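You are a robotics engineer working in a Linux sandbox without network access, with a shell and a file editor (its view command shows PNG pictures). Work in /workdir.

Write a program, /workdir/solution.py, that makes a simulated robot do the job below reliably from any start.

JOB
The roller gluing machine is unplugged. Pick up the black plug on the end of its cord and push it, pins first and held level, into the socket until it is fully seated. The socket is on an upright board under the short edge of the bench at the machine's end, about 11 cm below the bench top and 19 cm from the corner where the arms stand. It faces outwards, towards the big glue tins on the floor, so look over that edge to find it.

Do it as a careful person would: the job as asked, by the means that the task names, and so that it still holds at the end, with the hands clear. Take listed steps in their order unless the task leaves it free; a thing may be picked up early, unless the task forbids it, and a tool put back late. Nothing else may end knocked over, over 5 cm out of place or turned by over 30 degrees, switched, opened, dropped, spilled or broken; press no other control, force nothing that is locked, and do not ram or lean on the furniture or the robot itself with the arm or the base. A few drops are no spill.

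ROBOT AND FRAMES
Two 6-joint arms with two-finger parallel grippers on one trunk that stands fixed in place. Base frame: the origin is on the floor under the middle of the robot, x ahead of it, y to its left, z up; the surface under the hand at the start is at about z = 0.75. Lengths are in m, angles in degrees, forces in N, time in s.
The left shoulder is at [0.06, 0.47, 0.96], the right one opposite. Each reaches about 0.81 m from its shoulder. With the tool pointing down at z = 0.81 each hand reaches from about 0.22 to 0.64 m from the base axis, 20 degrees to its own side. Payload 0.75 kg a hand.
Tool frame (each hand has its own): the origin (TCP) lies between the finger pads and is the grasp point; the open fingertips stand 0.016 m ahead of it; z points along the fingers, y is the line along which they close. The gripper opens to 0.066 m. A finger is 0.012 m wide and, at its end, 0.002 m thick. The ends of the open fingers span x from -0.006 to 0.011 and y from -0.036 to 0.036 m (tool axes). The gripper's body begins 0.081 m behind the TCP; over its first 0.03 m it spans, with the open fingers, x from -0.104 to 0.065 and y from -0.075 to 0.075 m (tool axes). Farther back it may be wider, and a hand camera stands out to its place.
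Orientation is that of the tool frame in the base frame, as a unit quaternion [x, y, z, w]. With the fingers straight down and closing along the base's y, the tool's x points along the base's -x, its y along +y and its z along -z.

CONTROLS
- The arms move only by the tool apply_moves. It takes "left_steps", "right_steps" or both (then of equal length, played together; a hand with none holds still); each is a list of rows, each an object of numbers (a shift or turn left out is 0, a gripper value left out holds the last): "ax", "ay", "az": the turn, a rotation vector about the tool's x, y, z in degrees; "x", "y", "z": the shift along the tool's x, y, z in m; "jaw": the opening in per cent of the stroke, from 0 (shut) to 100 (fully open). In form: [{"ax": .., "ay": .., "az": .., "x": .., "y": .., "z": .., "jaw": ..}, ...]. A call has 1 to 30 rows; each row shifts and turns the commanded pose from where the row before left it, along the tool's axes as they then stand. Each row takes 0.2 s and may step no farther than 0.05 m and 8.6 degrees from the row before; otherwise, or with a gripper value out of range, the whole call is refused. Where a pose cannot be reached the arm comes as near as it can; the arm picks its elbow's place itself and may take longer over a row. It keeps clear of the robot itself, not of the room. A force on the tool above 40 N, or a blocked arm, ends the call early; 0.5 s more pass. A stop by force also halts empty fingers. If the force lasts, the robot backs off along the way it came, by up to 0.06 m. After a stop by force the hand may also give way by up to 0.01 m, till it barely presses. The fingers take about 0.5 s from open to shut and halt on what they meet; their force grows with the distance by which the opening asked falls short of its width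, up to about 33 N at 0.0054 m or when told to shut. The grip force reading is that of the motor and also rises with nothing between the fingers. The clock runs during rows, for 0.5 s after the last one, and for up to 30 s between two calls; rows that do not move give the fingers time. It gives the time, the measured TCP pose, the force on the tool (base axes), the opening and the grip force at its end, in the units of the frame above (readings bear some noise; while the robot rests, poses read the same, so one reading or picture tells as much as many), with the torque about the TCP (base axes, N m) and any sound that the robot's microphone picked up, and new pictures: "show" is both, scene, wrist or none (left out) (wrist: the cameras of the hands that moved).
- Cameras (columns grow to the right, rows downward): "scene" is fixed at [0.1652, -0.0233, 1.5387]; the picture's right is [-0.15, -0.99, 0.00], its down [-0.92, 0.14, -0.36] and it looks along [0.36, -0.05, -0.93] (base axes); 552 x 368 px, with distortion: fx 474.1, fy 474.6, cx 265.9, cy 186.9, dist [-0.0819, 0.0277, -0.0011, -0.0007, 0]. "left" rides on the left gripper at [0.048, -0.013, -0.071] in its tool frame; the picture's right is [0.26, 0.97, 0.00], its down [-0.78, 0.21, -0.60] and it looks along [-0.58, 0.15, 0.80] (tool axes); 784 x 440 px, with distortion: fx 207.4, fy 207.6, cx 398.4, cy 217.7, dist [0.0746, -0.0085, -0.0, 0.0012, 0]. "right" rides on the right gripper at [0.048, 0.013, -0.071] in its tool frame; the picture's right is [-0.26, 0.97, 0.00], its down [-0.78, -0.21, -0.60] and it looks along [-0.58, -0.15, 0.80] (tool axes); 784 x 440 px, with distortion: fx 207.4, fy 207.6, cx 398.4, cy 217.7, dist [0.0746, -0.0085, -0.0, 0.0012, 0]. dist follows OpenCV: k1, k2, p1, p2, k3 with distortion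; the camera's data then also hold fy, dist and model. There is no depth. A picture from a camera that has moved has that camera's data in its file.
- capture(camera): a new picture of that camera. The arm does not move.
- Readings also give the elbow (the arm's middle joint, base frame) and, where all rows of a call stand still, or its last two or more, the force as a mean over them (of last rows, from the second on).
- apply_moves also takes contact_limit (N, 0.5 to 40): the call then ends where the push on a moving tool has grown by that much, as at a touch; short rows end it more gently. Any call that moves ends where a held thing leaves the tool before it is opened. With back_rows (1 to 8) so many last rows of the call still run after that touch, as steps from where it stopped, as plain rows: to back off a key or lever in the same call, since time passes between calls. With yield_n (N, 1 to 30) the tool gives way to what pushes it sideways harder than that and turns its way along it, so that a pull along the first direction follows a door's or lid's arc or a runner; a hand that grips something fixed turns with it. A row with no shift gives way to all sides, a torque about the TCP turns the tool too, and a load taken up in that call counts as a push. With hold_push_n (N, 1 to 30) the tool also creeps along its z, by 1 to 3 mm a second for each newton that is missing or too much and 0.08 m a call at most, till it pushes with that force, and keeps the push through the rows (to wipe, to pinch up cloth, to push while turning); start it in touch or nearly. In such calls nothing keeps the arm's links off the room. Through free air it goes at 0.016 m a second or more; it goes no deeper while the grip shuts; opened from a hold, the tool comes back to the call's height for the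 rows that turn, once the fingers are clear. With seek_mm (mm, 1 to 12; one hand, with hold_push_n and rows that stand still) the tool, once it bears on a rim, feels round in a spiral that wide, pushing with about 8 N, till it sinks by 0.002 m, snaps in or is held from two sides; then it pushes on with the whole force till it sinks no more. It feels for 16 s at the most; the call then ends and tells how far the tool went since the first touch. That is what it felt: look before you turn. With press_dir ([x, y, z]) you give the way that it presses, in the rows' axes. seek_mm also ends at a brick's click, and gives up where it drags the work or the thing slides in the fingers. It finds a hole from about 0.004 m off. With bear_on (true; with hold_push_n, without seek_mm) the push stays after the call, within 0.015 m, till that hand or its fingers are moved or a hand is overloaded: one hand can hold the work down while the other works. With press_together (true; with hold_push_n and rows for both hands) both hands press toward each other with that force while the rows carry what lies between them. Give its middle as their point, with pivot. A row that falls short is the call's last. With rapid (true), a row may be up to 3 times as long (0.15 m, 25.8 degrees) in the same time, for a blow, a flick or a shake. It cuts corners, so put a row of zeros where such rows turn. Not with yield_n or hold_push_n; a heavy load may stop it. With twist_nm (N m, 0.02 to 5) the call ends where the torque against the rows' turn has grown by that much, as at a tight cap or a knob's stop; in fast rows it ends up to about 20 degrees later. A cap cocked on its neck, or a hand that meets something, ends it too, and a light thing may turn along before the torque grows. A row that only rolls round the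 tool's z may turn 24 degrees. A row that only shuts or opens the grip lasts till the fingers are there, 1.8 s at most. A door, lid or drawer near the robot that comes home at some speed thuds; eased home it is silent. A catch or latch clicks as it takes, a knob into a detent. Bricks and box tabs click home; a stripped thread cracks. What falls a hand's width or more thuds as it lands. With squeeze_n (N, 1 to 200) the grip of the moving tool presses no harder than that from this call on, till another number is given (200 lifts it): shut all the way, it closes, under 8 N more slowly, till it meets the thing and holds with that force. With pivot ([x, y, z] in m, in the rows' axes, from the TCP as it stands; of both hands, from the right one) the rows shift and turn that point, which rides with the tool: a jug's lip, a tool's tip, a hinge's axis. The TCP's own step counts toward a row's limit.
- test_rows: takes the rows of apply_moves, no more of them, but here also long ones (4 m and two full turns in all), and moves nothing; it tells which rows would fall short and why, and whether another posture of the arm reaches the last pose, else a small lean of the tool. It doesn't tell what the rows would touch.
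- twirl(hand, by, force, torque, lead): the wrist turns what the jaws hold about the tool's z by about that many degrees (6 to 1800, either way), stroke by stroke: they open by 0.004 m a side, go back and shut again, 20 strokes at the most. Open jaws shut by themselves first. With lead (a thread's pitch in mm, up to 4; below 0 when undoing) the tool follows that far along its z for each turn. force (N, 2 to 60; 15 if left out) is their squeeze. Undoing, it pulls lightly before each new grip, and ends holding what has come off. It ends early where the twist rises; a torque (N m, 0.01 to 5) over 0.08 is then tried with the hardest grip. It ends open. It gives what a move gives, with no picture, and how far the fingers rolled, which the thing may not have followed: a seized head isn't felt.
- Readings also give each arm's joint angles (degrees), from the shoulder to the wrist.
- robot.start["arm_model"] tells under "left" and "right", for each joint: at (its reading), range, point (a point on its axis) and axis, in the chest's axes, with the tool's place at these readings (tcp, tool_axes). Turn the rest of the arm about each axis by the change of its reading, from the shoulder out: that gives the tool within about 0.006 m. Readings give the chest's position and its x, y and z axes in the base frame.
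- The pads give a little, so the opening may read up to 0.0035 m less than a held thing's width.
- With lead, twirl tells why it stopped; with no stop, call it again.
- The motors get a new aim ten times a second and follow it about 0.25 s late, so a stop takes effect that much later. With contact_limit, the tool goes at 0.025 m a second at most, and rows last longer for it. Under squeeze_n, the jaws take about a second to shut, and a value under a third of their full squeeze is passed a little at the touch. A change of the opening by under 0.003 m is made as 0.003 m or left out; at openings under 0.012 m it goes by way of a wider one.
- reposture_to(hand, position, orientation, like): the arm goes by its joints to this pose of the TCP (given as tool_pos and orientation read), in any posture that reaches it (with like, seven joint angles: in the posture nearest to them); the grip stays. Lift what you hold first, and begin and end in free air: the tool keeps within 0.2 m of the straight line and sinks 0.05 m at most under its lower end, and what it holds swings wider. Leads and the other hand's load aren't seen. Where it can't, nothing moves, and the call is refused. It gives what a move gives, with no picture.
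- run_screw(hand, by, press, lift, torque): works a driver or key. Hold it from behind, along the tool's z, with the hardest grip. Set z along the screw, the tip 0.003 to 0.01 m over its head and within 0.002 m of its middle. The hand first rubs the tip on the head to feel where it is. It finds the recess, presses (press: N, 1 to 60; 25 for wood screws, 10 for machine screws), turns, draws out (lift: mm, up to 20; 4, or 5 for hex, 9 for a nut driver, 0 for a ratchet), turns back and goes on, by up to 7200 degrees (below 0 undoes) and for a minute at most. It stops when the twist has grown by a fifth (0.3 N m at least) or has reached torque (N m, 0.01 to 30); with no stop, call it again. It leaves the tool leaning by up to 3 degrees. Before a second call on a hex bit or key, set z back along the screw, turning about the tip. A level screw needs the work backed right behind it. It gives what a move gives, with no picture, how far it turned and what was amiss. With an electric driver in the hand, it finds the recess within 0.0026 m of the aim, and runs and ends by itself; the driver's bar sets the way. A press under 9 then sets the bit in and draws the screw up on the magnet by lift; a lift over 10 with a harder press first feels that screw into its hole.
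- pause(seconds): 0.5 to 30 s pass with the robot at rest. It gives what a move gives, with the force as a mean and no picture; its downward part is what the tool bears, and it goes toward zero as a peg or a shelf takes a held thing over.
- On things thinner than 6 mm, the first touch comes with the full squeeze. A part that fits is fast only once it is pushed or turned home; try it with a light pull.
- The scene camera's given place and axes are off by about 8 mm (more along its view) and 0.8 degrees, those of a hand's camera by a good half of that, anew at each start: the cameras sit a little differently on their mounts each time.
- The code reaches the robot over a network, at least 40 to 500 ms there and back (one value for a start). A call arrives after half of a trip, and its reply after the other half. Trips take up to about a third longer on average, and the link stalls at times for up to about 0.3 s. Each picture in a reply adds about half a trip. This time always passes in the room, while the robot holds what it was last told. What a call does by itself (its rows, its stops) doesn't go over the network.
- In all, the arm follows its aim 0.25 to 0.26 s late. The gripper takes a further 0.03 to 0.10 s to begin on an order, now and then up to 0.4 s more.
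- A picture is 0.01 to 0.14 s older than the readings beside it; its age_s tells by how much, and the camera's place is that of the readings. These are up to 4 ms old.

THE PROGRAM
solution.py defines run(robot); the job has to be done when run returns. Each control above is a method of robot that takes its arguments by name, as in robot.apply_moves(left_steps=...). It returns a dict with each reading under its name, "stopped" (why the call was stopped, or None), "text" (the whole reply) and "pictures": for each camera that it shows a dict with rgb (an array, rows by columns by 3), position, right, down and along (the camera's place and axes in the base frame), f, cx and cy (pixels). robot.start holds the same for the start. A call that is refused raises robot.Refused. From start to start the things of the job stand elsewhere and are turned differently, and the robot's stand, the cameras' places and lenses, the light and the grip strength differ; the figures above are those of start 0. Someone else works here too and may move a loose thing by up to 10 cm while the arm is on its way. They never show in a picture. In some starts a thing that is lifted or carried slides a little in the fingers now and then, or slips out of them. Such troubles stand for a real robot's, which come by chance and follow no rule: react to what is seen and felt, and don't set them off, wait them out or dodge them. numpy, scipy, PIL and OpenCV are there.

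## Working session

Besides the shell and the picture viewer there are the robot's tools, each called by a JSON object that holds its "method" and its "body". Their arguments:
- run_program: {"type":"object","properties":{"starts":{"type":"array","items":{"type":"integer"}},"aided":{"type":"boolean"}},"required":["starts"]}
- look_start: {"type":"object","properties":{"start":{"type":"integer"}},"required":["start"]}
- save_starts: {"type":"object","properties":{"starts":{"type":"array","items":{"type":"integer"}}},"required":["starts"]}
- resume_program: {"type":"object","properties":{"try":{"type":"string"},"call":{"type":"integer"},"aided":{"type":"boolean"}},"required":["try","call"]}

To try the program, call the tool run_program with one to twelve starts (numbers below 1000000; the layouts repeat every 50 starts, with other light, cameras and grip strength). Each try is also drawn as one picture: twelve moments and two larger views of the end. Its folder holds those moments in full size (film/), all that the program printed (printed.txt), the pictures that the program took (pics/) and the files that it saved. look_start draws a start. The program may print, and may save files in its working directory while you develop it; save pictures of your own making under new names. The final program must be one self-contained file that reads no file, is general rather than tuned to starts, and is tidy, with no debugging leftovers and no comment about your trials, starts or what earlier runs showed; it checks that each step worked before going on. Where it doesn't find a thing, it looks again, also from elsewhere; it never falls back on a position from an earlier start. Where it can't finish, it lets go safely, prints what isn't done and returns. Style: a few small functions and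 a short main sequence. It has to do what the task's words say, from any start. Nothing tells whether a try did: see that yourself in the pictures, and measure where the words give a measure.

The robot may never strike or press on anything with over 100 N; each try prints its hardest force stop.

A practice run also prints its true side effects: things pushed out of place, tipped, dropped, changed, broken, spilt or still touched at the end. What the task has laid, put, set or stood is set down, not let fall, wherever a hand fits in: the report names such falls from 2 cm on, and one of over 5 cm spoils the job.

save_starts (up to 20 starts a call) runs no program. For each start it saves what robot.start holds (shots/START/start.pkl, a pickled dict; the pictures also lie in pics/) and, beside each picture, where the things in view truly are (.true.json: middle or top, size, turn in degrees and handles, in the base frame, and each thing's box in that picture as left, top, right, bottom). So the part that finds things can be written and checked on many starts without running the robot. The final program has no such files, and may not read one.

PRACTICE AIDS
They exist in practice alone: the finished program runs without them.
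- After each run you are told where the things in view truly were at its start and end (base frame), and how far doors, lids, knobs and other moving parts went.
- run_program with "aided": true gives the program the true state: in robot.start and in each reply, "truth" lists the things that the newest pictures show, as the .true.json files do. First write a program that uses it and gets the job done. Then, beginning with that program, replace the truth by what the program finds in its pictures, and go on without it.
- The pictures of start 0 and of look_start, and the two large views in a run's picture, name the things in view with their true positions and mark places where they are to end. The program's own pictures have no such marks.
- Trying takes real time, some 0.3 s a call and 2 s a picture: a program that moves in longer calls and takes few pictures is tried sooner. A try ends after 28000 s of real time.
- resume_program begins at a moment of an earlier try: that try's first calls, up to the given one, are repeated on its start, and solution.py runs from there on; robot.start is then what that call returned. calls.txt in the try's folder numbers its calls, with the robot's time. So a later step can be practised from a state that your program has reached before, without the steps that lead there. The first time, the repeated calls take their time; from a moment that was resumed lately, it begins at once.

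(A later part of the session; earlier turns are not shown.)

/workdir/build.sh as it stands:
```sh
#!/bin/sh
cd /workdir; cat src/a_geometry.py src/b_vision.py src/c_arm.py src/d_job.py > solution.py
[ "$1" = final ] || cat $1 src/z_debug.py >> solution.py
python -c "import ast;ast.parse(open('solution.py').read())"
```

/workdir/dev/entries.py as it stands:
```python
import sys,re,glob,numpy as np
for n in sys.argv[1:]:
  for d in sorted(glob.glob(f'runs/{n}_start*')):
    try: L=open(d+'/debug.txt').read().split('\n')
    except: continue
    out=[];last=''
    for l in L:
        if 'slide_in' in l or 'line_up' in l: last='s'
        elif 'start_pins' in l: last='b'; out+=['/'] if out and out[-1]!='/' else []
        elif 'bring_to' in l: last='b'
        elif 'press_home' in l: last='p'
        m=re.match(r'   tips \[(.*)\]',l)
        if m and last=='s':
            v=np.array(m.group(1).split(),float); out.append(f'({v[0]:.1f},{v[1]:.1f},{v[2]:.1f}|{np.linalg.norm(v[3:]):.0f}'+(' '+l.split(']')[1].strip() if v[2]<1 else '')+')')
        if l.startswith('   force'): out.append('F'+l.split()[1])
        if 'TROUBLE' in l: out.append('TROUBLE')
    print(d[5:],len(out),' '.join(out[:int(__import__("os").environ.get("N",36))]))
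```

{"method": "run_program", "body": {"starts": [200,201,202,204,206,207,210,211,212,213], "aided": true}}

```text
start 200: the program ran to its end; ended at 168 s after 104 calls; force stops 0; side effects: none; picture: runs/040_start200/film.png
truly, at the start (base frame, m): roller gluing machine plug middle [0.467, -0.085, 0.77], turned -4.0 degrees; socket middle [0.53, -0.002, 0.64], turned -180.0 degrees; wooden mallet middle [0.795, -0.316, 0.804], turned 151.0 degrees; white work tray middle [0.665, -0.385, 0.765], turned 90.0 degrees; tangle of rubber bands middle [0.715, -0.12, 0.769], turned 105.0 degrees
truly, at the end (base frame, m): roller gluing machine plug middle [0.53, 0.012, 0.64], turned 0.0 degrees; socket middle [0.53, -0.002, 0.64], turned -180.0 degrees; roller gluing machine cord middle [0.731, 0.003, 0.568]; tangle of rubber bands middle [0.715, -0.12, 0.769], turned 105.0 degrees; tangle of rubber bands middle [0.773, -0.105, 0.769], turned 105.0 degrees; tangle of rubber bands middle [0.737, -0.203, 0.769], turned 105.0 degrees; rubber band tin middle [0.766, -0.194, 0.769], turned 105.0 degrees; batch card middle [0.652, -0.57, 0.759], turned 99.0 degrees; glued block of batch cards middle [0.648, -0.575, 0.755], turned 92.0 degrees; white work tray middle [0.665, -0.385, 0.765], turned 90.0 degrees; tangle of rubber bands middle [0.795, -0.187, 0.769], turned 105.0 degrees; wooden mallet middle [0.795, -0.316, 0.804], turned 151.0 degrees
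The plug is seated in the socket.

start 201: the program ran to its end; ended at 213 s after 124 calls; force stops 0; side effects: none; picture: runs/040_start201/film.png
truly, at the start (base frame, m): roller gluing machine plug middle [0.493, -0.085, 0.771], turned -123.0 degrees; socket middle [0.48, -0.002, 0.64], turned -180.0 degrees; wooden mallet middle [0.745, -0.316, 0.804], turned 151.0 degrees; white work tray middle [0.615, -0.385, 0.765], turned 90.0 degrees; tangle of rubber bands middle [0.665, -0.12, 0.769], turned 105.0 degrees; tangle of rubber bands middle [0.687, -0.203, 0.769], turned 105.0 degrees; tangle of rubber bands middle [0.709, -0.284, 0.769], turned 105.0 degrees
truly, at the end (base frame, m): roller gluing machine plug middle [0.48, 0.012, 0.64], turned 0.0 degrees; socket middle [0.48, -0.002, 0.64], turned -180.0 degrees; roller gluing machine cord middle [0.636, 0.021, 0.649]; tangle of rubber bands middle [0.665, -0.12, 0.769], turned 105.0 degrees; tangle of rubber bands middle [0.723, -0.105, 0.769], turned 105.0 degrees; white work tray middle [0.615, -0.385, 0.765], turned 90.0 degrees; batch card middle [0.602, -0.57, 0.759], turned 99.0 degrees; glued block of batch cards middle [0.598, -0.575, 0.755], turned 92.0 degrees; tangle of rubber bands middle [0.687, -0.203, 0.769], turned 105.0 degrees; wooden mallet middle [0.745, -0.316, 0.804], turned 151.0 degrees; rubber band tin middle [0.716, -0.194, 0.769], turned 105.0 degrees; rubber stamp middle [0.595, -0.7, 0.79], turned 90.0 degrees; tangle of rubber bands middle [0.745, -0.187, 0.769], turned 105.0 degrees
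The plug is seated in the socket.

start 202: the program ran to its end; ended at 117 s after 77 calls; force stops 0; side effects: none; picture: runs/040_start202/film.png
truly, at the start (base frame, m): roller gluing machine plug middle [0.475, -0.037, 0.771], turned 89.0 degrees; socket middle [0.43, 0.048, 0.64], turned -180.0 degrees; wooden mallet middle [0.694, -0.266, 0.804], turned 151.0 degrees; tangle of rubber bands middle [0.615, -0.07, 0.769], turned 105.0 degrees; tangle of rubber bands middle [0.637, -0.154, 0.769], turned 105.0 degrees; white work tray middle [0.565, -0.335, 0.765], turned 90.0 degrees; tangle of rubber bands middle [0.659, -0.235, 0.769], turned 105.0 degrees; rubber band tin middle [0.666, -0.145, 0.769], turned 105.0 degrees; tangle of rubber bands middle [0.673, -0.055, 0.769], turned 105.0 degrees; tangle of rubber bands middle [0.695, -0.137, 0.769], turned 105.0 degrees
truly, at the end (base frame, m): roller gluing machine plug middle [0.43, 0.062, 0.64], turned 0.0 degrees; socket middle [0.43, 0.048, 0.64], turned -180.0 degrees; tangle of rubber bands middle [0.615, -0.07, 0.769], turned 105.0 degrees; batch card middle [0.552, -0.52, 0.759], turned 99.0 degrees; glued block of batch cards middle [0.548, -0.525, 0.755], turned 92.0 degrees; roller gluing machine cord middle [0.659, 0.04, 0.579]; tangle of rubber bands middle [0.673, -0.055, 0.769], turned 105.0 degrees; white work tray middle [0.565, -0.335, 0.765], turned 90.0 degrees; rubber stamp middle [0.545, -0.65, 0.79], turned 90.0 degrees; wooden mallet middle [0.694, -0.266, 0.804], turned 151.0 degrees; tangle of rubber bands middle [0.637, -0.154, 0.769], turned 105.0 degrees; rubber band tin middle [0.666, -0.145, 0.769], turned 105.0 degrees; yellow pull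 ring middle [0.671, -0.409, 0.752], turned 98.0 degrees; tangle of rubber bands middle [0.695, -0.137, 0.769], turned 105.0 degrees; glue pot lid middle [0.72, -0.359, 0.834], turned 90.0 degrees; tally sheet middle [0.687, -0.507, 0.764], its own corners [[0.772, -0.577, 0.763], [0.781, -0.45, 0.764], [0.602, -0.437, 0.764], [0.593, -0.565, 0.763]], 100% lying open
The plug is seated in the socket.

start 204: the program ran to its end; ended at 177 s after 116 calls; force stops 5, the hardest at 40 N; side effects: none; picture: runs/040_start204/film.png
truly, at the start (base frame, m): roller gluing machine plug middle [0.511, -0.056, 0.771], turned -125.0 degrees; socket middle [0.48, 0.048, 0.64], turned -180.0 degrees; wooden mallet middle [0.744, -0.266, 0.804], turned 151.0 degrees; tangle of rubber bands middle [0.665, -0.07, 0.769], turned 105.0 degrees; roller gluing machine cord middle [0.613, 0.056, 0.641]; tangle of rubber bands middle [0.687, -0.154, 0.769], turned 105.0 degrees; white work tray middle [0.615, -0.335, 0.765], turned 90.0 degrees; tangle of rubber bands middle [0.723, -0.055, 0.769], turned 105.0 degrees; rubber band tin middle [0.716, -0.145, 0.769], turned 105.0 degrees; tangle of rubber bands middle [0.709, -0.235, 0.769], turned 105.0 degrees
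truly, at the end (base frame, m): roller gluing machine plug middle [0.48, 0.062, 0.64], turned 1.0 degrees; socket middle [0.48, 0.048, 0.64], turned -180.0 degrees; roller gluing machine cord middle [0.652, 0.069, 0.645]; tangle of rubber bands middle [0.665, -0.07, 0.769], turned 105.0 degrees; tangle of rubber bands middle [0.723, -0.055, 0.769], turned 105.0 degrees; batch card middle [0.602, -0.52, 0.759], turned 99.0 degrees; glued block of batch cards middle [0.598, -0.525, 0.755], turned 92.0 degrees; white work tray middle [0.615, -0.335, 0.765], turned 90.0 degrees; rubber stamp middle [0.595, -0.65, 0.79], turned 90.0 degrees; tangle of rubber bands middle [0.687, -0.154, 0.769], turned 105.0 degrees; rubber band tin middle [0.716, -0.145, 0.769], turned 105.0 degrees; tangle of rubber bands middle [0.745, -0.137, 0.769], turned 105.0 degrees; wooden mallet middle [0.744, -0.266, 0.804], turned 151.0 degrees
Once more: the right hand met something.
The plug is seated in the socket.

start 206: the program ran to its end; ended at 113 s after 75 calls; force stops 0; side effects: none; picture: runs/040_start206/film.png
truly, at the start (base frame, m): roller gluing machine plug middle [0.482, -0.089, 0.771], turned 101.0 degrees; socket middle [0.48, -0.002, 0.64], turned -180.0 degrees; wooden mallet middle [0.745, -0.316, 0.804], turned 151.0 degrees; white work tray middle [0.615, -0.385, 0.765], turned 90.0 degrees; tangle of rubber bands middle [0.665, -0.12, 0.769], turned 105.0 degrees; tangle of rubber bands middle [0.687, -0.203, 0.769], turned 105.0 degrees; tangle of rubber bands middle [0.709, -0.284, 0.769], turned 105.0 degrees; rubber band tin middle [0.716, -0.194, 0.769], turned 105.0 degrees; tangle of rubber bands middle [0.723, -0.105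, 0.769], turned 105.0 degrees; tangle of rubber bands middle [0.745, -0.187, 0.769], turned 105.0 degrees
truly, at the end (base frame, m): roller gluing machine plug middle [0.48, 0.012, 0.64], turned 0.0 degrees; socket middle [0.48, -0.002, 0.64], turned -180.0 degrees; tangle of rubber bands middle [0.665, -0.12, 0.769], turned 105.0 degrees; roller gluing machine cord middle [0.707, -0.013, 0.577]; white work tray middle [0.615, -0.385, 0.765], turned 90.0 degrees; batch card middle [0.602, -0.57, 0.759], turned 99.0 degrees; glued block of batch cards middle [0.598, -0.575, 0.755], turned 92.0 degrees; wooden mallet middle [0.745, -0.316, 0.804], turned 151.0 degrees; rubber band tin middle [0.716, -0.194, 0.769], turned 105.0 degrees; rubber stamp middle [0.595, -0.7, 0.79], turned 90.0 degrees
The plug is seated in the socket.

start 207: the program ran to its end; ended at 150 s after 93 calls; force stops 0; side effects: none; picture: runs/040_start207/film.png
truly, at the start (base frame, m): roller gluing machine plug middle [0.447, -0.17, 0.771], turned 151.0 degrees; socket middle [0.43, -0.002, 0.64], turned -180.0 degrees; wooden mallet middle [0.695, -0.316, 0.804], turned 151.0 degrees; tangle of rubber bands middle [0.615, -0.12, 0.769], turned 105.0 degrees; tangle of rubber bands middle [0.637, -0.203, 0.769], turned 105.0 degrees; white work tray middle [0.565, -0.385, 0.765], turned 90.0 degrees; tangle of rubber bands middle [0.659, -0.284, 0.769], turned 105.0 degrees; rubber band tin middle [0.666, -0.194, 0.769], turned 105.0 degrees; tangle of rubber bands middle [0.673, -0.105, 0.769], turned 105.0 degrees; tangle of rubber bands middle [0.695, -0.187, 0.769], turned 105.0 degrees
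truly, at the end (base frame, m): roller gluing machine plug middle [0.43, 0.012, 0.64], turned 0.0 degrees; socket middle [0.43, -0.002, 0.64], turned -180.0 degrees; tangle of rubber bands middle [0.615, -0.12, 0.769], turned 105.0 degrees; roller gluing machine cord middle [0.653, 0.0, 0.576]; white work tray middle [0.565, -0.385, 0.765], turned 90.0 degrees; batch card middle [0.552, -0.57, 0.759], turned 99.0 degrees; glued block of batch cards middle [0.548, -0.575, 0.755], turned 92.0 degrees; tangle of rubber bands middle [0.673, -0.105, 0.769], turned 105.0 degrees; wooden mallet middle [0.695, -0.316, 0.804], turned 151.0 degrees; tangle of rubber bands middle [0.637, -0.203, 0.769], turned 105.0 degrees; rubber band tin middle [0.666, -0.194, 0.769], turned 105.0 degrees; yellow pull ring middle [0.672, -0.459, 0.752], turned 98.0 degrees; glue pot lid middle [0.72, -0.408, 0.834], turned 90.0 degrees; tangle of rubber bands middle [0.659, -0.284, 0.769], turned 105.0 degrees; tally sheet middle [0.687, -0.557, 0.764], its own corners [[0.773, -0.627, 0.763], [0.782, -0.499, 0.764], [0.602, -0.487, 0.764], [0.593, -0.615, 0.763]], 100% lying open
The plug is seated in the socket.

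start 210: the program ran to its end; ended at 114 s after 73 calls; force stops 0; side effects: none; picture: runs/040_start210/film.png
truly, at the start (base frame, m): roller gluing machine plug middle [0.326, -0.178, 0.769], turned 14.0 degrees; socket middle [0.43, -0.052, 0.64], turned -180.0 degrees; wooden mallet middle [0.694, -0.366, 0.804], turned 151.0 degrees; white work tray middle [0.565, -0.435, 0.765], turned 90.0 degrees; tangle of rubber bands middle [0.637, -0.254, 0.769], turned 105.0 degrees; tangle of rubber bands middle [0.615, -0.17, 0.769], turned 105.0 degrees; tangle of rubber bands middle [0.659, -0.335, 0.769], turned 105.0 degrees; rubber band tin middle [0.666, -0.245, 0.769], turned 105.0 degrees; tangle of rubber bands middle [0.695, -0.237, 0.769], turned 105.0 degrees; tangle of rubber bands middle [0.673, -0.155, 0.769], turned 105.0 degrees; roller gluing machine cord middle [0.565, -0.078, 0.694]; tangle of rubber bands middle [0.717, -0.319, 0.769], turned 105.0 degrees; glue pot lid middle [0.72, -0.459, 0.834], turned 90.0 degrees
truly, at the end (base frame, m): roller gluing machine plug middle [0.43, -0.038, 0.64], turned -1.0 degrees; socket middle [0.43, -0.052, 0.64], turned -180.0 degrees; tangle of rubber bands middle [0.615, -0.17, 0.769], turned 105.0 degrees; roller gluing machine cord middle [0.644, -0.046, 0.567]; white work tray middle [0.565, -0.435, 0.765], turned 90.0 degrees; tangle of rubber bands middle [0.673, -0.155, 0.769], turned 105.0 degrees; wooden mallet middle [0.694, -0.366, 0.804], turned 151.0 degrees; batch card middle [0.552, -0.62, 0.759], turned 99.0 degrees; glued block of batch cards middle [0.548, -0.625, 0.755], turned 92.0 degrees; tangle of rubber bands middle [0.637, -0.254, 0.769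], turned 105.0 degrees; rubber band tin middle [0.666, -0.245, 0.769], turned 105.0 degrees; tangle of rubber bands middle [0.659, -0.335, 0.769], turned 105.0 degrees; glue pot lid middle [0.72, -0.459, 0.834], turned 90.0 degrees; yellow pull ring middle [0.671, -0.509, 0.752], turned 98.0 degrees; tangle of rubber bands middle [0.695, -0.237, 0.769], turned 105.0 degrees; yellow glue pot middle [0.72, -0.459, 0.793], turned 90.0 degrees
The plug is seated in the socket.

start 211: the program ran to its end; ended at 193 s after 146 calls; force stops 0; side effects: none; picture: runs/040_start211/film.png
truly, at the start (base frame, m): roller gluing machine plug middle [0.457, -0.192, 0.77], turned 68.0 degrees; socket middle [0.43, -0.052, 0.64], turned -180.0 degrees; wooden mallet middle [0.694, -0.366, 0.804], turned 151.0 degrees; white work tray middle [0.565, -0.435, 0.765], turned 90.0 degrees; tangle of rubber bands middle [0.637, -0.254, 0.769], turned 105.0 degrees; tangle of rubber bands middle [0.615, -0.17, 0.769], turned 105.0 degrees; tangle of rubber bands middle [0.659, -0.335, 0.769], turned 105.0 degrees; rubber band tin middle [0.666, -0.245, 0.769], turned 105.0 degrees
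truly, at the end (base frame, m): roller gluing machine plug middle [0.43, -0.038, 0.64], turned 0.0 degrees; socket middle [0.43, -0.052, 0.64], turned -180.0 degrees; roller gluing machine cord middle [0.659, -0.035, 0.591]; tangle of rubber bands middle [0.615, -0.17, 0.769], turned 105.0 degrees; white work tray middle [0.565, -0.435, 0.765], turned 90.0 degrees; wooden mallet middle [0.694, -0.366, 0.804], turned 151.0 degrees; tangle of rubber bands middle [0.673, -0.155, 0.769], turned 105.0 degrees; batch card middle [0.552, -0.62, 0.759], turned 99.0 degrees; glued block of batch cards middle [0.548, -0.625, 0.755], turned 92.0 degrees; tangle of rubber bands middle [0.637, -0.254, 0.769], turned 105.0 degrees; tangle of rubber bands middle [0.659, -0.335, 0.769], turned 105.0 degrees; glue pot lid middle [0.72, -0.459, 0.834], turned 90.0 degrees; rubber band tin middle [0.666, -0.245, 0.769], turned 105.0 degrees; yellow pull ring middle [0.671, -0.509, 0.752], turned 98.0 degrees; rubber stamp middle [0.545, -0.75, 0.79], turned 90.0 degrees; tangle of rubber bands middle [0.695, -0.237, 0.769], turned 105.0 degrees
The plug is seated in the socket.

start 212: the program ran to its end; ended at 142 s after 83 calls; force stops 1, the hardest at 40 N; side effects: none; picture: runs/040_start212/film.png
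truly, at the start (base frame, m): roller gluing machine plug middle [0.452, -0.167, 0.771], turned 116.0 degrees; socket middle [0.43, -0.002, 0.64], turned -180.0 degrees; wooden mallet middle [0.694, -0.316, 0.804], turned 151.0 degrees; white work tray middle [0.565, -0.385, 0.765], turned 90.0 degrees; tangle of rubber bands middle [0.637, -0.204, 0.769], turned 105.0 degrees; tangle of rubber bands middle [0.659, -0.285, 0.769], turned 105.0 degrees; tangle of rubber bands middle [0.615, -0.12, 0.769], turned 105.0 degrees; rubber band tin middle [0.666, -0.195, 0.769], turned 105.0 degrees; tangle of rubber bands middle [0.695, -0.187, 0.769], turned 105.0 degrees; glue pot lid middle [0.72, -0.409, 0.834], turned 90.0 degrees; tangle of rubber bands middle [0.717, -0.269, 0.769], turned 105.0 degrees; tangle of rubber bands middle [0.673, -0.105, 0.769], turned 105.0 degrees; yellow glue pot middle [0.72, -0.409, 0.793], turned 90.0 degrees; yellow pull ring middle [0.671, -0.459, 0.752], turned 98.0 degrees; batch card middle [0.552, -0.57, 0.759], turned 99.0 degrees; glued block of batch cards middle [0.548, -0.575, 0.755], turned 92.0 degrees
truly, at the end (base frame, m): roller gluing machine plug middle [0.43, 0.012, 0.64], turned 0.0 degrees; socket middle [0.43, -0.002, 0.64], turned -180.0 degrees; tangle of rubber bands middle [0.615, -0.12, 0.769], turned 105.0 degrees; roller gluing machine cord middle [0.656, 0.01, 0.581]; white work tray middle [0.565, -0.385, 0.765], turned 90.0 degrees; batch card middle [0.552, -0.57, 0.759], turned 99.0 degrees; glued block of batch cards middle [0.548, -0.575, 0.755], turned 92.0 degrees; tangle of rubber bands middle [0.673, -0.105, 0.769], turned 105.0 degrees; wooden mallet middle [0.694, -0.316, 0.804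], turned 151.0 degrees; rubber stamp middle [0.545, -0.7, 0.79], turned 90.0 degrees; tangle of rubber bands middle [0.637, -0.204, 0.769], turned 105.0 degrees; rubber band tin middle [0.666, -0.195, 0.769], turned 105.0 degrees; yellow pull ring middle [0.671, -0.459, 0.752], turned 98.0 degrees; glue pot lid middle [0.72, -0.409, 0.834], turned 90.0 degrees; tangle of rubber bands middle [0.695, -0.187, 0.769], turned 105.0 degrees; tangle of rubber bands middle [0.659, -0.285, 0.769], turned 105.0 degrees
The plug is seated in the socket.

start 213: the program ran to its end; ended at 120 s after 80 calls; force stops 0; side effects: none; picture: runs/040_start213/film.png
truly, at the start (base frame, m): roller gluing machine plug middle [0.396, -0.082, 0.771], turned -163.0 degrees; socket middle [0.48, 0.048, 0.64], turned -180.0 degrees; wooden mallet middle [0.744, -0.266, 0.804], turned 151.0 degrees; tangle of rubber bands middle [0.665, -0.07, 0.769], turned 105.0 degrees; tangle of rubber bands middle [0.687, -0.154, 0.769], turned 105.0 degrees; white work tray middle [0.615, -0.335, 0.765], turned 90.0 degrees
truly, at the end (base frame, m): roller gluing machine plug middle [0.48, 0.062, 0.64], turned 0.0 degrees; socket middle [0.48, 0.048, 0.64], turned -180.0 degrees; roller gluing machine cord middle [0.667, 0.045, 0.606]; batch card middle [0.602, -0.52, 0.759], turned 99.0 degrees; glued block of batch cards middle [0.598, -0.525, 0.755], turned 92.0 degrees; white work tray middle [0.615, -0.335, 0.765], turned 90.0 degrees; rubber stamp middle [0.595, -0.65, 0.79], turned 90.0 degrees; rubber band tin middle [0.716, -0.145, 0.769], turned 105.0 degrees; wooden mallet middle [0.744, -0.266, 0.804], turned 151.0 degrees
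The plug is seated in the socket.
```

```bash
cd /workdir; grep -H "!!\|TROUBLE" runs/040_*/debug.txt | cut -c1-220; N=70 python dev/entries.py 040 | cut -c1-900
```

```text
runs/040_start200/debug.txt:  !! 99 press_home>push>press>drive None snap []
runs/040_start201/debug.txt:  !! 119 press_home>push>press>drive None snap []
runs/040_start202/debug.txt:  !! 72 press_home>push>press>drive None snap []
runs/040_start204/debug.txt:  !! 12 fetch_and_start>pick_up>go>reach>lead_to>drive stopped in row 1 (right hand): the force on the tool passed its limit at 40 N (the readings are from after the stop); the commanded pose 
runs/040_start204/debug.txt:  !! 13 fetch_and_start>pick_up>go>reach>lead_to>drive stopped in row 2 (right hand): the force on the tool passed its limit at 40 N (the readings are from after the stop); the commanded pose 
runs/040_start204/debug.txt:TROUBLE the right hand met something
runs/040_start204/debug.txt:  !! 22 fetch_and_start>clear_hands>reach>lead_to>drive stopped in row 3 (right hand): the force on the tool passed its limit at 40 N (the readings are from after the stop); the commanded pose
runs/040_start204/debug.txt:  !! 23 fetch_and_start>clear_hands>reach>lead_to>drive stopped in row 3 (right hand): the force on the tool passed its limit at 40 N (the readings are from after the stop); the commanded pose
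runs/040_start204/debug.txt:  !! 24 fetch_and_start>clear_hands>reach>lead_to>drive stopped in row 3 (right hand): the force on the tool passed its limit at 40 N (the readings are from after the stop); the commanded pose
runs/040_start204/debug.txt:  !! 111 press_home>push>press>drive None snap []
runs/040_start206/debug.txt:  !! 70 press_home>push>press>drive None snap []
runs/040_start207/debug.txt:  !! 88 press_home>push>press>drive None snap []
runs/040_start210/debug.txt:  !! 68 press_home>push>press>drive None snap []
runs/040_start211/debug.txt:  !! 141 press_home>push>press>drive None snap []
runs/040_start212/debug.txt:  !! 78 press_home>push>press>drive stopped in row 3 (left hand): the force on the tool passed its limit at 40 N (the readings are from after the stop); the commanded pose is now the measured 
runs/040_start213/debug.txt:  !! 75 press_home>push>press>drive None snap []
040_start200 29 (-2.9,0.4,6.3|1) (-0.6,0.5,2.7|0) (0.7,1.4,-1.4|1 T-1/91) F3 (0.9,1.4,-2.2|0 T-2/91) F5 (0.9,1.5,-2.2|0 T-2/91) F7 (1.0,1.6,-2.3|0 T-2/91) / (-0.9,0.5,6.5|0) (-0.1,2.1,3.1|0) (-1.6,2.9,2.9|0) (-0.4,0.5,1.3|0) (-1.2,1.5,-1.1|1 T-1/90) F3 (0.0,0.2,-2.2|1 T-2/90) F5 (0.5,0.9,-2.9|1 T-3/90) F7 (0.4,0.9,-5.7|4 T-5/92) F9 (0.7,1.0,-7.1|4 T-7/91) F11 (0.7,1.2,-8.2|3 T-8/91) F13 (0.7,1.3,-8.5|3 T-8/91) F15 (0.7,1.3,-10.5|3 T-10/90)
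040_start201 36 (-0.5,1.7,8.4|1) (-2.0,1.2,5.4|0) (-0.3,1.6,3.0|1) (-1.8,2.0,-0.4|1 T0/91) (-1.1,1.5,1.7|1) (-1.7,1.1,-1.3|0 T-1/91) F3 (-1.0,2.0,-1.6|0 T-1/91) F5 (-0.8,2.0,-1.5|0 T-1/91) F7 (-0.6,2.3,-1.8|2 T-1/91) / (-2.1,1.9,7.6|0) (-2.4,1.6,3.7|0) (-0.5,0.7,2.3|1) (-1.1,0.5,-1.6|1 T-2/91) F3 (-0.3,1.2,-1.7|1 T-2/91) F5 (-0.2,1.3,-1.9|0 T-2/91) F7 (0.1,1.4,-2.1|1 T-2/91) / (0.5,1.0,8.6|0) (1.1,0.8,4.8|0) (0.4,0.2,1.6|0) (0.3,-0.1,-2.1|1 T-2/91) F3 (-0.2,0.3,-3.5|1 T-3/91) F5 (-0.0,0.5,-5.9|1 T-6/91) F7 (0.2,0.9,-7.8|1 T-8/91) F9 (0.5,0.8,-10.5|1 T-10/90)
040_start202 15 (0.7,1.0,8.0|0) (0.7,0.5,3.7|0) (-0.5,-0.7,0.2|0 T-1/91) F3 (-0.7,-0.3,-1.0|1 T-2/90) F5 (-0.3,0.1,-3.7|2 T-5/89) F7 (-0.1,0.3,-5.9|2 T-7/90) F9 (0.1,0.5,-6.8|2 T-7/91) F11 (0.2,0.5,-8.0|2 T-9/91) F13 (0.2,0.7,-10.7|2 T-11/91)
040_start204 21 TROUBLE / (-0.0,3.3,11.8|1) (-1.0,2.4,8.2|1) (-1.5,1.1,3.9|1) (-1.1,2.9,3.4|1) (-2.4,1.5,0.6|1 T1/90) (-2.3,2.3,1.8|1) (-2.2,2.2,1.6|1) (-0.3,1.1,2.5|1) (-0.8,1.3,-0.9|1 T-1/89) F3 (-0.2,0.7,-2.2|1 T-2/89) F5 (0.2,0.6,-2.6|1 T-2/89) F7 (0.5,0.5,-5.6|4 T-6/92) F9 (0.7,0.9,-7.6|4 T-7/91) F11 (0.7,1.1,-9.1|3 T-9/91)
040_start206 13 (0.4,1.3,7.4|1) (-1.4,0.7,2.7|1) (0.5,2.0,0.2|0 T0/90) F3 (-1.5,2.5,-0.7|1 T0/90) F5 (-0.1,0.8,-2.5|1 T-2/89) F7 (0.7,0.8,-6.3|6 T-6/90) F9 (1.1,0.9,-7.8|5 T-7/90) F11 (1.1,0.9,-9.5|4 T-9/90)
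040_start207 23 (-1.7,0.8,7.8|1) (-0.7,1.9,4.4|1) (0.2,1.5,2.0|1) (-0.2,-0.2,-1.7|1 T-2/91) F3 (-0.4,0.4,-1.3|1 T-2/91) F5 (0.2,0.4,-1.1|1 T-2/91) F7 (1.0,0.6,-2.4|5 T-3/88) / (-1.9,1.6,8.2|1) (0.5,0.5,4.2|1) (-0.5,-0.2,1.0|1) (0.1,0.2,-2.4|1 T-4/90) F3 (-0.0,0.3,-4.0|1 T-5/90) F5 (-0.0,0.4,-5.2|1 T-6/90) F7 (0.1,0.6,-7.7|1 T-8/90) F9 (0.1,0.5,-9.9|1 T-10/90)
040_start210 14 (-1.6,0.9,7.8|0) (-0.1,0.9,3.4|0) (-0.8,1.3,1.0|0) (0.2,1.1,0.3|0 T-2/90) F3 (0.3,1.3,-0.1|1 T-2/89) F5 (-0.2,0.4,-3.8|4 T-6/87) F7 (-0.1,0.7,-5.8|3 T-7/88) F9 (0.1,0.7,-8.3|2 T-9/89) F11 (0.0,0.9,-11.1|2 T-12/89)
040_start211 50 (-3.2,2.6,8.8|1) (-1.0,3.1,5.9|1) (-2.5,1.9,3.4|1) (-2.3,1.1,0.9|1 T1/89) (-0.8,1.8,2.2|1) (-1.7,1.8,-0.3|1 T-1/89) (-1.0,-0.3,0.4|1 T0/89) F3 (-1.0,0.5,-1.5|1 T-2/89) F5 (-0.4,1.2,-1.6|1 T-2/89) F7 (-0.1,1.4,-1.9|2 T-2/89) / (-3.1,2.2,9.4|0) (-2.2,2.4,5.9|0) (-1.8,1.6,2.9|0) (-1.7,1.2,-0.7|0 T-1/90) F3 (-1.1,0.7,-1.4|1 T-1/89) F5 (-0.4,1.4,-1.4|1 T-2/89) F7 (-0.3,1.5,-1.5|1 T-2/89) / (-1.5,1.4,7.8|0) (-0.4,1.8,4.2|0) (0.5,0.2,1.2|0) (-1.0,1.3,-1.2|0 T-1/91) F3 (-0.8,1.5,-1.6|0 T-1/91) F5 (-0.7,1.5,-1.8|0 T-1/91) F7 (-0.6,1.5,-1.8|1 T-2/90) / (-0.8,0.5,7.7|0) (-1.7,0.4,3.9|0) (-1.5,0.9,1.9|0) (-1.0,0.7,-0.9|0 T-1/89) F3 (-0.9,0.5,-1.6|1 T-2/89) F5 (-0.4,0.4,-3.1|1 T-3/89) F7 (-0.3,0.2,-5.1|1 T-5/89) F9 (-0.3,0.3,-6.8|1 T-7/89) F11 (-0.2,0.2,-9.6|1 T-10/89)
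040_start212 13 (-0.2,2.7,7.8|1) (-1.5,-0.5,2.0|1) (-0.8,3.0,1.6|1) (-1.6,3.2,1.2|1) (0.5,-1.3,-0.3|1 T-1/90) F3 (-0.4,-0.2,-1.1|4 T-2/88) F5 (-0.6,-0.0,-4.4|4 T-5/87) F7 (-0.2,0.3,-7.1|3 T-8/89) F9 (-0.1,0.4,-9.3|2 T-10/89)
040_start213 18 (-1.9,2.1,8.2|1) (-1.2,0.8,4.3|0) (-1.5,0.7,1.5|1) (-0.0,0.9,-1.7|0 T-2/90) F3 (0.3,0.8,-2.1|1 T-2/90) F5 (-0.0,0.5,-5.2|3 T-5/92) F7 (0.5,0.8,-6.4|4 T-6/92) F9 (0.7,0.9,-7.1|4 T-7/92) F11 (0.8,1.1,-7.9|4 T-8/91) F13 (0.7,1.1,-8.5|3 T-8/91) F15 (0.7,1.1,-9.8|3 T-10/91)
```

```bash
cd /workdir && sed -n '7,50p' runs/040_start204/debug.txt | sed 's/fetch_and_start>//' | cut -c1-230
```

```text
c4 t8 #4 find_plug>plug_on_bench plug 0.71 at [522.9 -60.  777.7] [-124.    -0.2   -0.6] d [   0.5   -0.1    2.7   -0.8   -0.1 -124. ] (0.1s) T[511. -56. 771.] y-125.0 t1
  c5 find_plug>go>reach>lead_to right p[ 470.7 -113.3  890.8] q[40.4 29.3 83.1  2.  47.8 -5.4] lag[ 0.2  0.8 -0.6  0.1 -0.6 -0.2] w66.0 F[-15.4 -13.1   1.3] {'jaw': 100}
c6 t14 #5 find_plug>look tips 0.92 at [ 467.1 -117.   891.3] [ 44.9   0.  160.2] d [ 5.4 -0.5 -2.7 -0.   0.1  0. ] (0.4s) 
c6 t14 #6 find_plug>plug_on_bench plug 0.78 at [513.3 -60.2 779. ] [-131.2   -7.    -0. ] d [   2.9    1.7    4.    -3.6    7.9 -131. ] (2.4s) T[511. -56. 771.] y-125.0 t1
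c6 t14 #7 find_plug>plug_on_bench plug 0.50 at [622.1 -79.9 766.4] [50.8 23.3  7.2] d [17.7  2.  -8.6 18.6 17.  51.4] (1.2s) T[511. -56. 771.] y-125.0 t1
c6 t14 #8 find_plug>plug_on_bench plug 0.79 at [513.  -60.5 779.6] [-131.5   -6.2   -1.9] d [ 5.9 -8.   1.8 -6.2 -0.8 -7.4] (0.1s) T[511. -56. 771.] y-125.0 t1
grip [1.7 7.  9.9] [-0.1  0.  -1. ] [39.1 68.2 27.5  6.9 81.3 80. ] [ 49.7  49.9  55.2   0.   74.9 124.7] True
  c7 pick_up>reach>lead_to right p[534.9 -51.8 917.8] q[39.2 57.1 25.8  6.9 82.4 79.8] lag[-0.2 -0.3  1.3  0.  -0.9  0.1] w66.0 F[-27.4 -21.8  -6.1] 
  c8 pick_up>hover>go>reach>lead_to right p[520.3 -65.6 839. ] q[39.  68.3 17.6  7.  90.5 81. ] lag[-0.1 -2.7  5.9 -0.1 -3.2 -0.2] w66.0 F[-5.7 -4.8  2.4] {'stride': 0.02}
c9 t24 #9 pick_up>hover>look tips 0.92 at [516.3 -62.6 842.3] [ -42.1    4.7 -173.6] d [ 5.3 -0.2 -2.7 -0.1  0.1  0.1] (0.4s) 
c9 t24 #10 pick_up>hover>follow plug 0.79 at [511.2 -57.7 782.3] [-129.4   -5.5   -1.9] d [-0.8 -3.4  2.4  0.8 -0.3  2.1] (0.2s) T[511. -56. 771.] y-125.0 t1
  c10 pick_up>hover>go>reach>lead_to right p[519.1 -59.7 820. ] q[39.7 68.7 20.5  6.4 86.8 79.4] lag[ 0.1 -3.1  4.9 -0.2 -2.6 -0.6] w66.0 F[14.7 11.6  0.5] {'stride': 0.02}
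c11 t26 #11 pick_up>hover>look tips 0.93 at [515.  -57.  822.6] [ -40.2    5.4 -174.3] d [ 5.3 -0.4 -2.7 -0.1  0.1  0.1] (0.4s) 
c11 t26 #12 pick_up>hover>follow plug 0.82 at [511.7 -58.2 782.9] [-129.3   -5.7   -0.4] d [ 0.1  0.6  0.6 -0.2  1.6  0.1] (0.1s) T[511. -56. 771.] y-125.0 t1
  !! 12 pick_up>go>reach>lead_to>drive stopped in row 1 (right hand): the force on the tool passed its limit at 40 N (the readings are from after the stop); the commanded pose is now the measured one None []
  c12 pick_up>go>reach>lead_to right p[519.8 -61.  800.5] q[39.4 67.1 27.4  7.1 80.9 78.3] lag[0. 0. 0. 0. 0. 0.] w66.0 F[-22.6 -18.7  -1.1] {'stride': 0.015}
  !! 13 pick_up>go>reach>lead_to>drive stopped in row 2 (right hand): the force on the tool passed its limit at 40 N (the readings are from after the stop); the commanded pose is now the measured one None []
  c13 pick_up>go>reach>lead_to right p[519.5 -62.3 800.9] q[39.5 66.3 29.   6.7 80.  78.3] lag[0. 0. 0. 0. 0. 0.] w66.0 F[-27.9 -23.7   0.1] {'stride': 0.015}
TROUBLE the right hand met something
  c14 clear_hands>go>reach>lead_to left p[457.2 218.8 751.6] q[ 8.8 54.9 96.8 82.6 71.3 65.1] lag[-0.3 -1.5  0.4 -0.1  0.2 -0.4] w66.0 F[ 14.2  -3.4 -14. ] {'stride': 0.01}
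  c15 clear_hands>go>reach>lead_to left p[458.3 220.2 913.7] q[  8.5  31.  102.6  77.4  75.2  82.8] lag[ 0.  -1.9  0.8 -0.  -0.4  0.4] w66.0 F[15.8 -4.8 -8.2] {'stride': 0.02}
  c16 clear_hands>grip left p[457.2 220.6 915. ] q[  8.4  30.6 103.   77.4  75.1  82.9] lag[ 0.  -1.5  0.4 -0.  -0.2  0.3] w30.0 F[17.2 -3.  -8.5] {'jaw': 45, 'rest': 2}
  c17 clear_hands>go>reach>lead_to left p[463.6 270.  933.3] q[  1.6  28.  103.5  73.8  79.6  83.4] lag[ 0.  -1.8  0.7 -0.2 -0.4 -0. ] w30.0 F[13.6 -1.2 -8.1] {'stride': 0.015}
  c18 clear_hands>reach>lead_to left p[ 458.5  271.9 1020.2] q[  1.3  15.4 104.1  73.9  79.5  83.4] lag[ 0.3 -1.2  0.1 -0.  -0.2  0. ] w30.0 F[15.1 -3.2 -4.7] 
  c19 clear_hands>reach>lead_to left p[ 329.   450.1 1005.4] q[  3.6 -17.  118.4   0.9  76.8   3.6] lag[ 0.6 -0.5  0.2 -0.9 -0.1  0.4] w30.0 F[15.2 -1.5  4.8] 
  c20 clear_hands>grip right p[519.6 -62.2 800.7] q[39.4 66.5 28.6  6.8 80.2 78.2] lag[ 0.  -0.2  0.4 -0.1 -0.2  0. ] w66.0 F[-27.9 -23.1   1.5] {'jaw': 100, 'rest': 2}
  c21 clear_hands>go>reach>lead_to right p[520.1 -68.1 851.2] q[38.9 61.  29.9  7.1 83.6 78. ] lag[-0.1 -2.5 -0.3 -0.3  0.2  0.2] w66.0 F[ 2.7  2.9 -7.2] {'stride': 0.015}
  !! 22 clear_hands>reach>lead_to>drive stopped in row 3 (right hand): the force on the tool passed its limit at 40 N (the readings are from after the stop); the commanded pose is now the measured one None []
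  c22 clear_hands>reach>lead_to right p[522.8 -66.3 880.7] q[38.8 58.1 30.1  7.1 83.8 78.1] lag[0. 0. 0. 0. 0. 0.] w66.0 F[-6.6 -5.3 -3.1] 
  !! 23 clear_hands>reach>lead_to>drive stopped in row 3 (right hand): the force on the tool passed its limit at 40 N (the readings are from after the stop); the commanded pose is now the measured one None []
  c23 clear_hands>reach>lead_to right p[523.8 -64.7 902.2] q[38.8 55.2 31.9  7.3 82.6 77.9] lag[0. 0. 0. 0. 0. 0.] w66.0 F[-29.6 -23.5  -6.6] 
  !! 24 clear_hands>reach>lead_to>drive stopped in row 3 (right hand): the force on the tool passed its limit at 40 N (the readings are from after the stop); the commanded pose is now the measured one None []
  c24 clear_hands>reach>lead_to right p[525.3 -64.4 922.5] q[38.9 52.8 32.9  6.9 82.  77.9] lag[0. 0. 0. 0. 0. 0.] w66.0 F[6.1 4.4 7.7] 
  c25 clear_hands>reach>lead_to right p[527.1 -61.4 973.2] q[38.9 50.6 28.   7.1 84.9 78.2] lag[-0.  -4.4  2.4 -0.  -1.6 -0.2] w66.0 F[-2.7 -1.9 -9.6] 
  c26 clear_hands>reach>lead_to right p[ 332.6 -450.5 1010.4] q[  3.7 -17.4 117.9   0.6  76.4   3.7] lag[ 0.2 -1.8  0.3 -0.6 -0.2  0.3] w66.0 F[14.1  1.8  5.6] 
  c27 find_socket>go>reach>lead_to left p[449.  170.6 738.4] q[15.3 57.8 93.2 85.9 69.  67. ] lag[ 0.3  0.4  0.1  1.1 -0.  -0.5] w66.0 F[-14.4   5.3  10.3] {'jaw': 100}
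c28 t58 #13 find_socket>look tips 0.87 at [452.  171.6 737.8] [  95.9   33.5 -114.4] d [ 0.9 -2.5 -1.7 -0.  -0.1  0.2] (0.4s) 
c28 t58 #14 find_socket>best socket 0.81 at [478.3  61.4 632.8] [-59.1 -88.1 -59.4] d [-0.1  3.5 -2.4  1.  -0.2 -1.7] (0.1s) 
c28 t58 #15 find_socket>best socket 0.81 at [478.3  61.5 632.9] [-60.9 -88.1 -61.2] d [ 1.1 -4.7  5.3  0.9 -0.3 -1.7] (0.1s) 
c28 t58 #16 find_socket>best socket 0.81 at [478.3  61.6 633. ] [-62.6 -88.1 -62.8] d [-1.2 10.4 -9.9  0.9 -0.2 -1.7] (0.1s) 
c29 t58 #17 find_plug>plug_on_bench plug 0.71 at [522.9 -60.1 777.8] [-124.    -0.    -0.7] d [   0.6    0.3    2.8   -0.7   -0.4 -124. ] (0.1s) T[511. -56. 771.] y-125.0 t1
  c30 find_plug>go>reach>lead_to right p[ 466.8 -114.8  893.5] q[40.5 28.4 83.9  2.2 48.1 -5.6] lag[ 0.1 -0.1 -0.5 -0.2 -0.7 -0.1] w66.0 F[-13.8 -12.8   1. ] {'jaw': 100}
c31 t63 #18 find_plug>look tips 0.93 at [ 463.2 -118.5  893.9] [ 45.    0.2 160.4] d [ 5.4 -0.5 -2.6 -0.1  0.1  0.1] (0.3s) 
c31 t63 #19 find_plug>plug_on_bench plug 0.78 at [513.2 -60.4 778.9] [-132.    -6.2   -0.5] d [   2.9    2.     3.9   -3.7    6.9 -131.8] (1.6s) T[511. -56. 771.] y-125.0 t1
```

```bash
cd /workdir && cat > dev/runs_stat.py <<'E'
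import sys,re,glob,numpy as np
np.set_printoptions(precision=1,suppress=True,linewidth=200)
rows=[]
for n in sys.argv[1:]:
  for d in sorted(glob.glob(f'runs/{n}_start*')):
    try: L=open(d+'/debug.txt').read().split('\n')
    except: continue
    cur=None;k=0;last=None;force=None
    for l in L:
        if 'TROUBLE' in l: k=0
        if l.startswith('   force'):
            force=float(l.split()[1])
            if force==3: cur=dict(d=d[5:],k=k,land=last,seq=[]); rows.append(cur); k+=1
        m=re.match(r'   tips \[(.*)\]',l)
        if m:
            last=np.array(m.group(1).split(),float)
            if force is not None and force>0: cur['seq'].append(last)
            force=None
for r in rows: r['ok']=r['seq'] and min(s[2] for s in r['seq'])<-4.5
rows=[r for r in rows if len(r['seq'])>=2 and np.linalg.norm(r['land'][3:])<8]
print(len(rows))
for k in range(5):
    rr=[r for r in rows if r['k']==k]
    if rr: print(k,len(rr),sum(bool(r['ok']) for r in rr),'land',np.mean([r['land'][:3] for r in rr],0),np.std([r['land'][:3] for r in rr],0),'F3',np.mean([r['seq'][0][:3] for r in rr],0),np.std([r['seq'][0][:3] for r in rr],0))
print('fails'); 
for r in rows:
    if not r['ok']: print(r['d'],r['k'],r['land'][:3],*[s[:3] for s in r['seq'][:3]])
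ins=np.array([[s[:2] for s in r['seq'] if s[2]<-3][0] for r in rows if r['ok']]); print('in',ins.mean(0),ins.std(0))
E
python dev/runs_stat.py 032 033 034 035 036 037 038 039 040
```

```text
108
0 65 51 land [-0.2  0.7 -0.5] [0.7 0.9 1.1] F3 [-0.6  0.7 -1.7] [1.1 0.8 1. ]
1 17 7 land [-1.2  0.7 -0. ] [0.8 1.  1.4] F3 [-1.3  0.7 -0.9] [1.4 1.  1.1]
2 11 3 land [-0.2  0.8  0.1] [1.1 1.3 1.8] F3 [-0.9  1.  -1.1] [1.4 1.2 1.6]
3 8 2 land [-0.6  0.3  0.2] [1.  1.1 1.5] F3 [-1.2  0.3 -1. ] [1.2 1.1 1.2]
4 7 2 land [-0.7  2.1  0.8] [1.  1.2 2.4] F3 [-1.3  1.8 -0.5] [1.5 1.1 2.4]
fails
033_start29 0 [0.5 0.4 0.5] [-1.2  0.3 -1.4] [ 0.1 -0.5 -2.2] [ 0.1  0.1 -2.5]
033_start29 1 [-0.2 -1.2  0.7] [-1.4 -0.5 -0.7] [-0.7 -0.6 -1.2] [ 0.1 -0.6 -1.7]
033_start29 2 [-0.2 -0.   1. ] [-1.6  0.  -0.3] [-0.8 -0.4 -1. ] [-0.6 -0.5 -1.4]
034_start109 0 [ 0.1 -0.3  0.3] [-1.1  0.2 -1.3] [-0.3  1.1 -2.1] [-0.1  1.  -2.6]
034_start109 2 [ 0.7 -0.7 -0.3] [-0.1 -0.2 -1.5] [-0.4  1.2 -1.3] [ 0.1  0.9 -1.8]
034_start109 3 [-1.   0.6 -0.5] [-1.9  0.7 -1.4] [-3.8  1.8 -1.1] [-4.3  2.  -1.2]
034_start109 4 [-0.1  1.3 -0.1] [-1.2  1.5 -1.4] [-1.6  2.5 -1.1] [-1.8  2.6 -1. ]
034_start29 0 [-0.7  1.7 -1. ] [-0.5  1.4 -1.3] [-0.4  1.5 -1.2] [-0.4  1.5 -1.1]
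034_start29 1 [-1.   1.7  0.2] [-2.6  2.8  0. ] [-2.8  2.8 -0. ] [-5.8  5.7  0.2]
034_start3 0 [-2.8  2.8  4.3] [-4.4  2.   0.7] [-4.7  2.4  0.6] [-4.8  2.5  0.6]
034_start3 1 [-2.2  1.5  2.2] [-4.1  2.2  0.6] [-4.   2.1  0.6] [-3.9  2.1  0.6]
034_start3 2 [-2.3  3.4  3.1] [-4.2  3.4  1. ] [-4.5  3.2  0.2] [-4.3  3.2  0.2]
034_start3 3 [-1.9  1.3  2.1] [-3.1  0.7 -0.1] [-3.   0.8 -0.1] [-3.   0.8 -0.2]
034_start3 4 [-2.2  3.5  4.3] [-3.8  3.3  2.3] [-5.9  3.5 -0.2] [-5.5  3.6 -0.2]
034_start3 0 [-1.2  3.5  3.4] [-7.5  3.3  0.4] [-7.4  3.3  0.5] [-7.4  3.5  0.5]
034_start3 1 [-3.3  3.1  3.7] [-5.3  2.6  0.7] [-6.1  2.8 -0.2] [-6.1  2.8 -0.2]
034_start3 2 [-1.8  2.9  3.6] [-2.8  2.8  1.9] [-3.7  2.5  0.3] [-3.7  2.5  0.4]
034_start3 3 [-1.6  1.3  3.1] [-2.5  0.4  0.9] [-3.4  0.7 -0.2] [-3.2  0.8 -0.2]
034_start3 4 [-2.2  3.4  3.4] [-3.4  3.   1.5] [-4.6  3.1  0.1] [-4.6  3.3  0. ]
036_start29 1 [-1.1 -0.4  0.5] [-0.8 -0.3 -1.2] [-0.7  0.2 -1.6] [-0.5  0.5 -1.9]
036_start29 2 [ 1.  -0.7  0.7] [-0.5 -0.5 -1.2] [ 0.1  0.2 -3. ] [ 0.1  0.3 -3.7]
036_start4 0 [-0.5  1.6 -0.2] [-2.8  3.   0.2] [-2.9  3.1  0.1] [-2.7  3.4 -0.2]
036_start9 1 [ 0.   0.1 -0.4] [ 0.2  0.2 -0.9] [ 0.5  0.1 -1.1] [ 0.4 -0.  -1. ]
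036_start9 2 [0.9 1.5 0.5] [0.8 1.4 0.2] [0.8 1.4 0.2] [0.8 1.4 0.1]
036_start9 3 [ 0.9 -1.  -0.4] [-1.   0.8 -1.5] [-0.7  1.8 -1.4] [-0.7  1.9 -1.4]
036_start9 4 [-0.4  1.7 -0.4] [-0.2  1.6 -0.8] [-0.3  0.7 -2.3] [ 0.2  1.  -2.9]
036_start9 0 [ 0.1  1.6 -0.7] [-0.1  1.8 -0.5] [-0.3  1.7 -0.4] [-0.1  1.8 -0.7]
037_start29 0 [ 0.2  1.3 -0.2] [-0.6  1.4 -0.9] [-0.6  1.1 -1.2] [-0.4  0.9 -1.6]
037_start29 1 [-2.2 -0.1  0.1] [-1.4 -0.3 -0.4] [-1.4 -0.2 -0.5] [-1.2 -0.3 -0.5]
037_start29 2 [ 0.9  0.3 -1.3] [ 0.3  0.4 -2.3] [ 0.6  0.3 -3.1] [ 0.7  0.4 -3.8]
037_start29 3 [ 0.4 -1.9  0.8] [ 1.  -2.3  0.3] [ 0.8 -2.2  0.4] [ 0.7 -2.2  0.7]
037_start29 4 [-0.6  3.2  2.3] [-0.4  2.7  2.1] [0.5 1.9 2.4] [0.6 1.8 2.3]
038_start159 1 [-1.4  0.4 -1.2] [-1.6  1.4 -0.8] [-1.4  1.2 -1.2] [-0.8  1.3 -1.4]
038_start159 3 [-0.6  1.1 -1.6] [-0.6  1.9 -1.2] [-0.4  2.1 -1.3] [-0.3  2.1 -1.4]
038_start179 0 [ 0.3  0.7 -1. ] [ 0.3  0.6 -1.3] [ 0.1  0.6 -1.4] [ 0.2  0.6 -1.6]
038_start79 0 [0.8 0.2 0.1] [-0.4 -0.4 -1.9] [-0.2 -0.3 -1.9] [-0.2 -0.2 -1.9]
040_start200 0 [ 0.7  1.4 -1.4] [ 0.9  1.4 -2.2] [ 0.9  1.5 -2.2] [ 1.   1.6 -2.3]
040_start201 0 [-1.7  1.1 -1.3] [-1.   2.  -1.6] [-0.8  2.  -1.5] [-0.6  2.3 -1.8]
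040_start201 1 [-1.1  0.5 -1.6] [-0.3  1.2 -1.7] [-0.2  1.3 -1.9] [ 0.1  1.4 -2.1]
040_start207 0 [-0.2 -0.2 -1.7] [-0.4  0.4 -1.3] [ 0.2  0.4 -1.1] [ 1.   0.6 -2.4]
040_start211 0 [-1.  -0.3  0.4] [-1.   0.5 -1.5] [-0.4  1.2 -1.6] [-0.1  1.4 -1.9]
040_start211 1 [-1.7  1.2 -0.7] [-1.1  0.7 -1.4] [-0.4  1.4 -1.4] [-0.3  1.5 -1.5]
040_start211 2 [-1.   1.3 -1.2] [-0.8  1.5 -1.6] [-0.7  1.5 -1.8] [-0.6  1.5 -1.8]
in [-0.2  0.4] [0.3 0.4]
```

```bash
cd /workdir && sed -i 's/^ENTRIES = .*/ENTRIES = np.array([(-0.2, 0), (-0.2, -0.6), (0.5, 0), (-0.9, 0), (-0.2, 0.8)]) * MM        # aims at the holes/' src/d_job.py && ./build.sh && grep -n ENTRIES solution.py
```

```text
682:ENTRIES = np.array([(-0.2, 0), (-0.2, -0.6), (0.5, 0), (-0.9, 0), (-0.2, 0.8)]) * MM        # aims at the holes
765:    for entry in ENTRIES:
```

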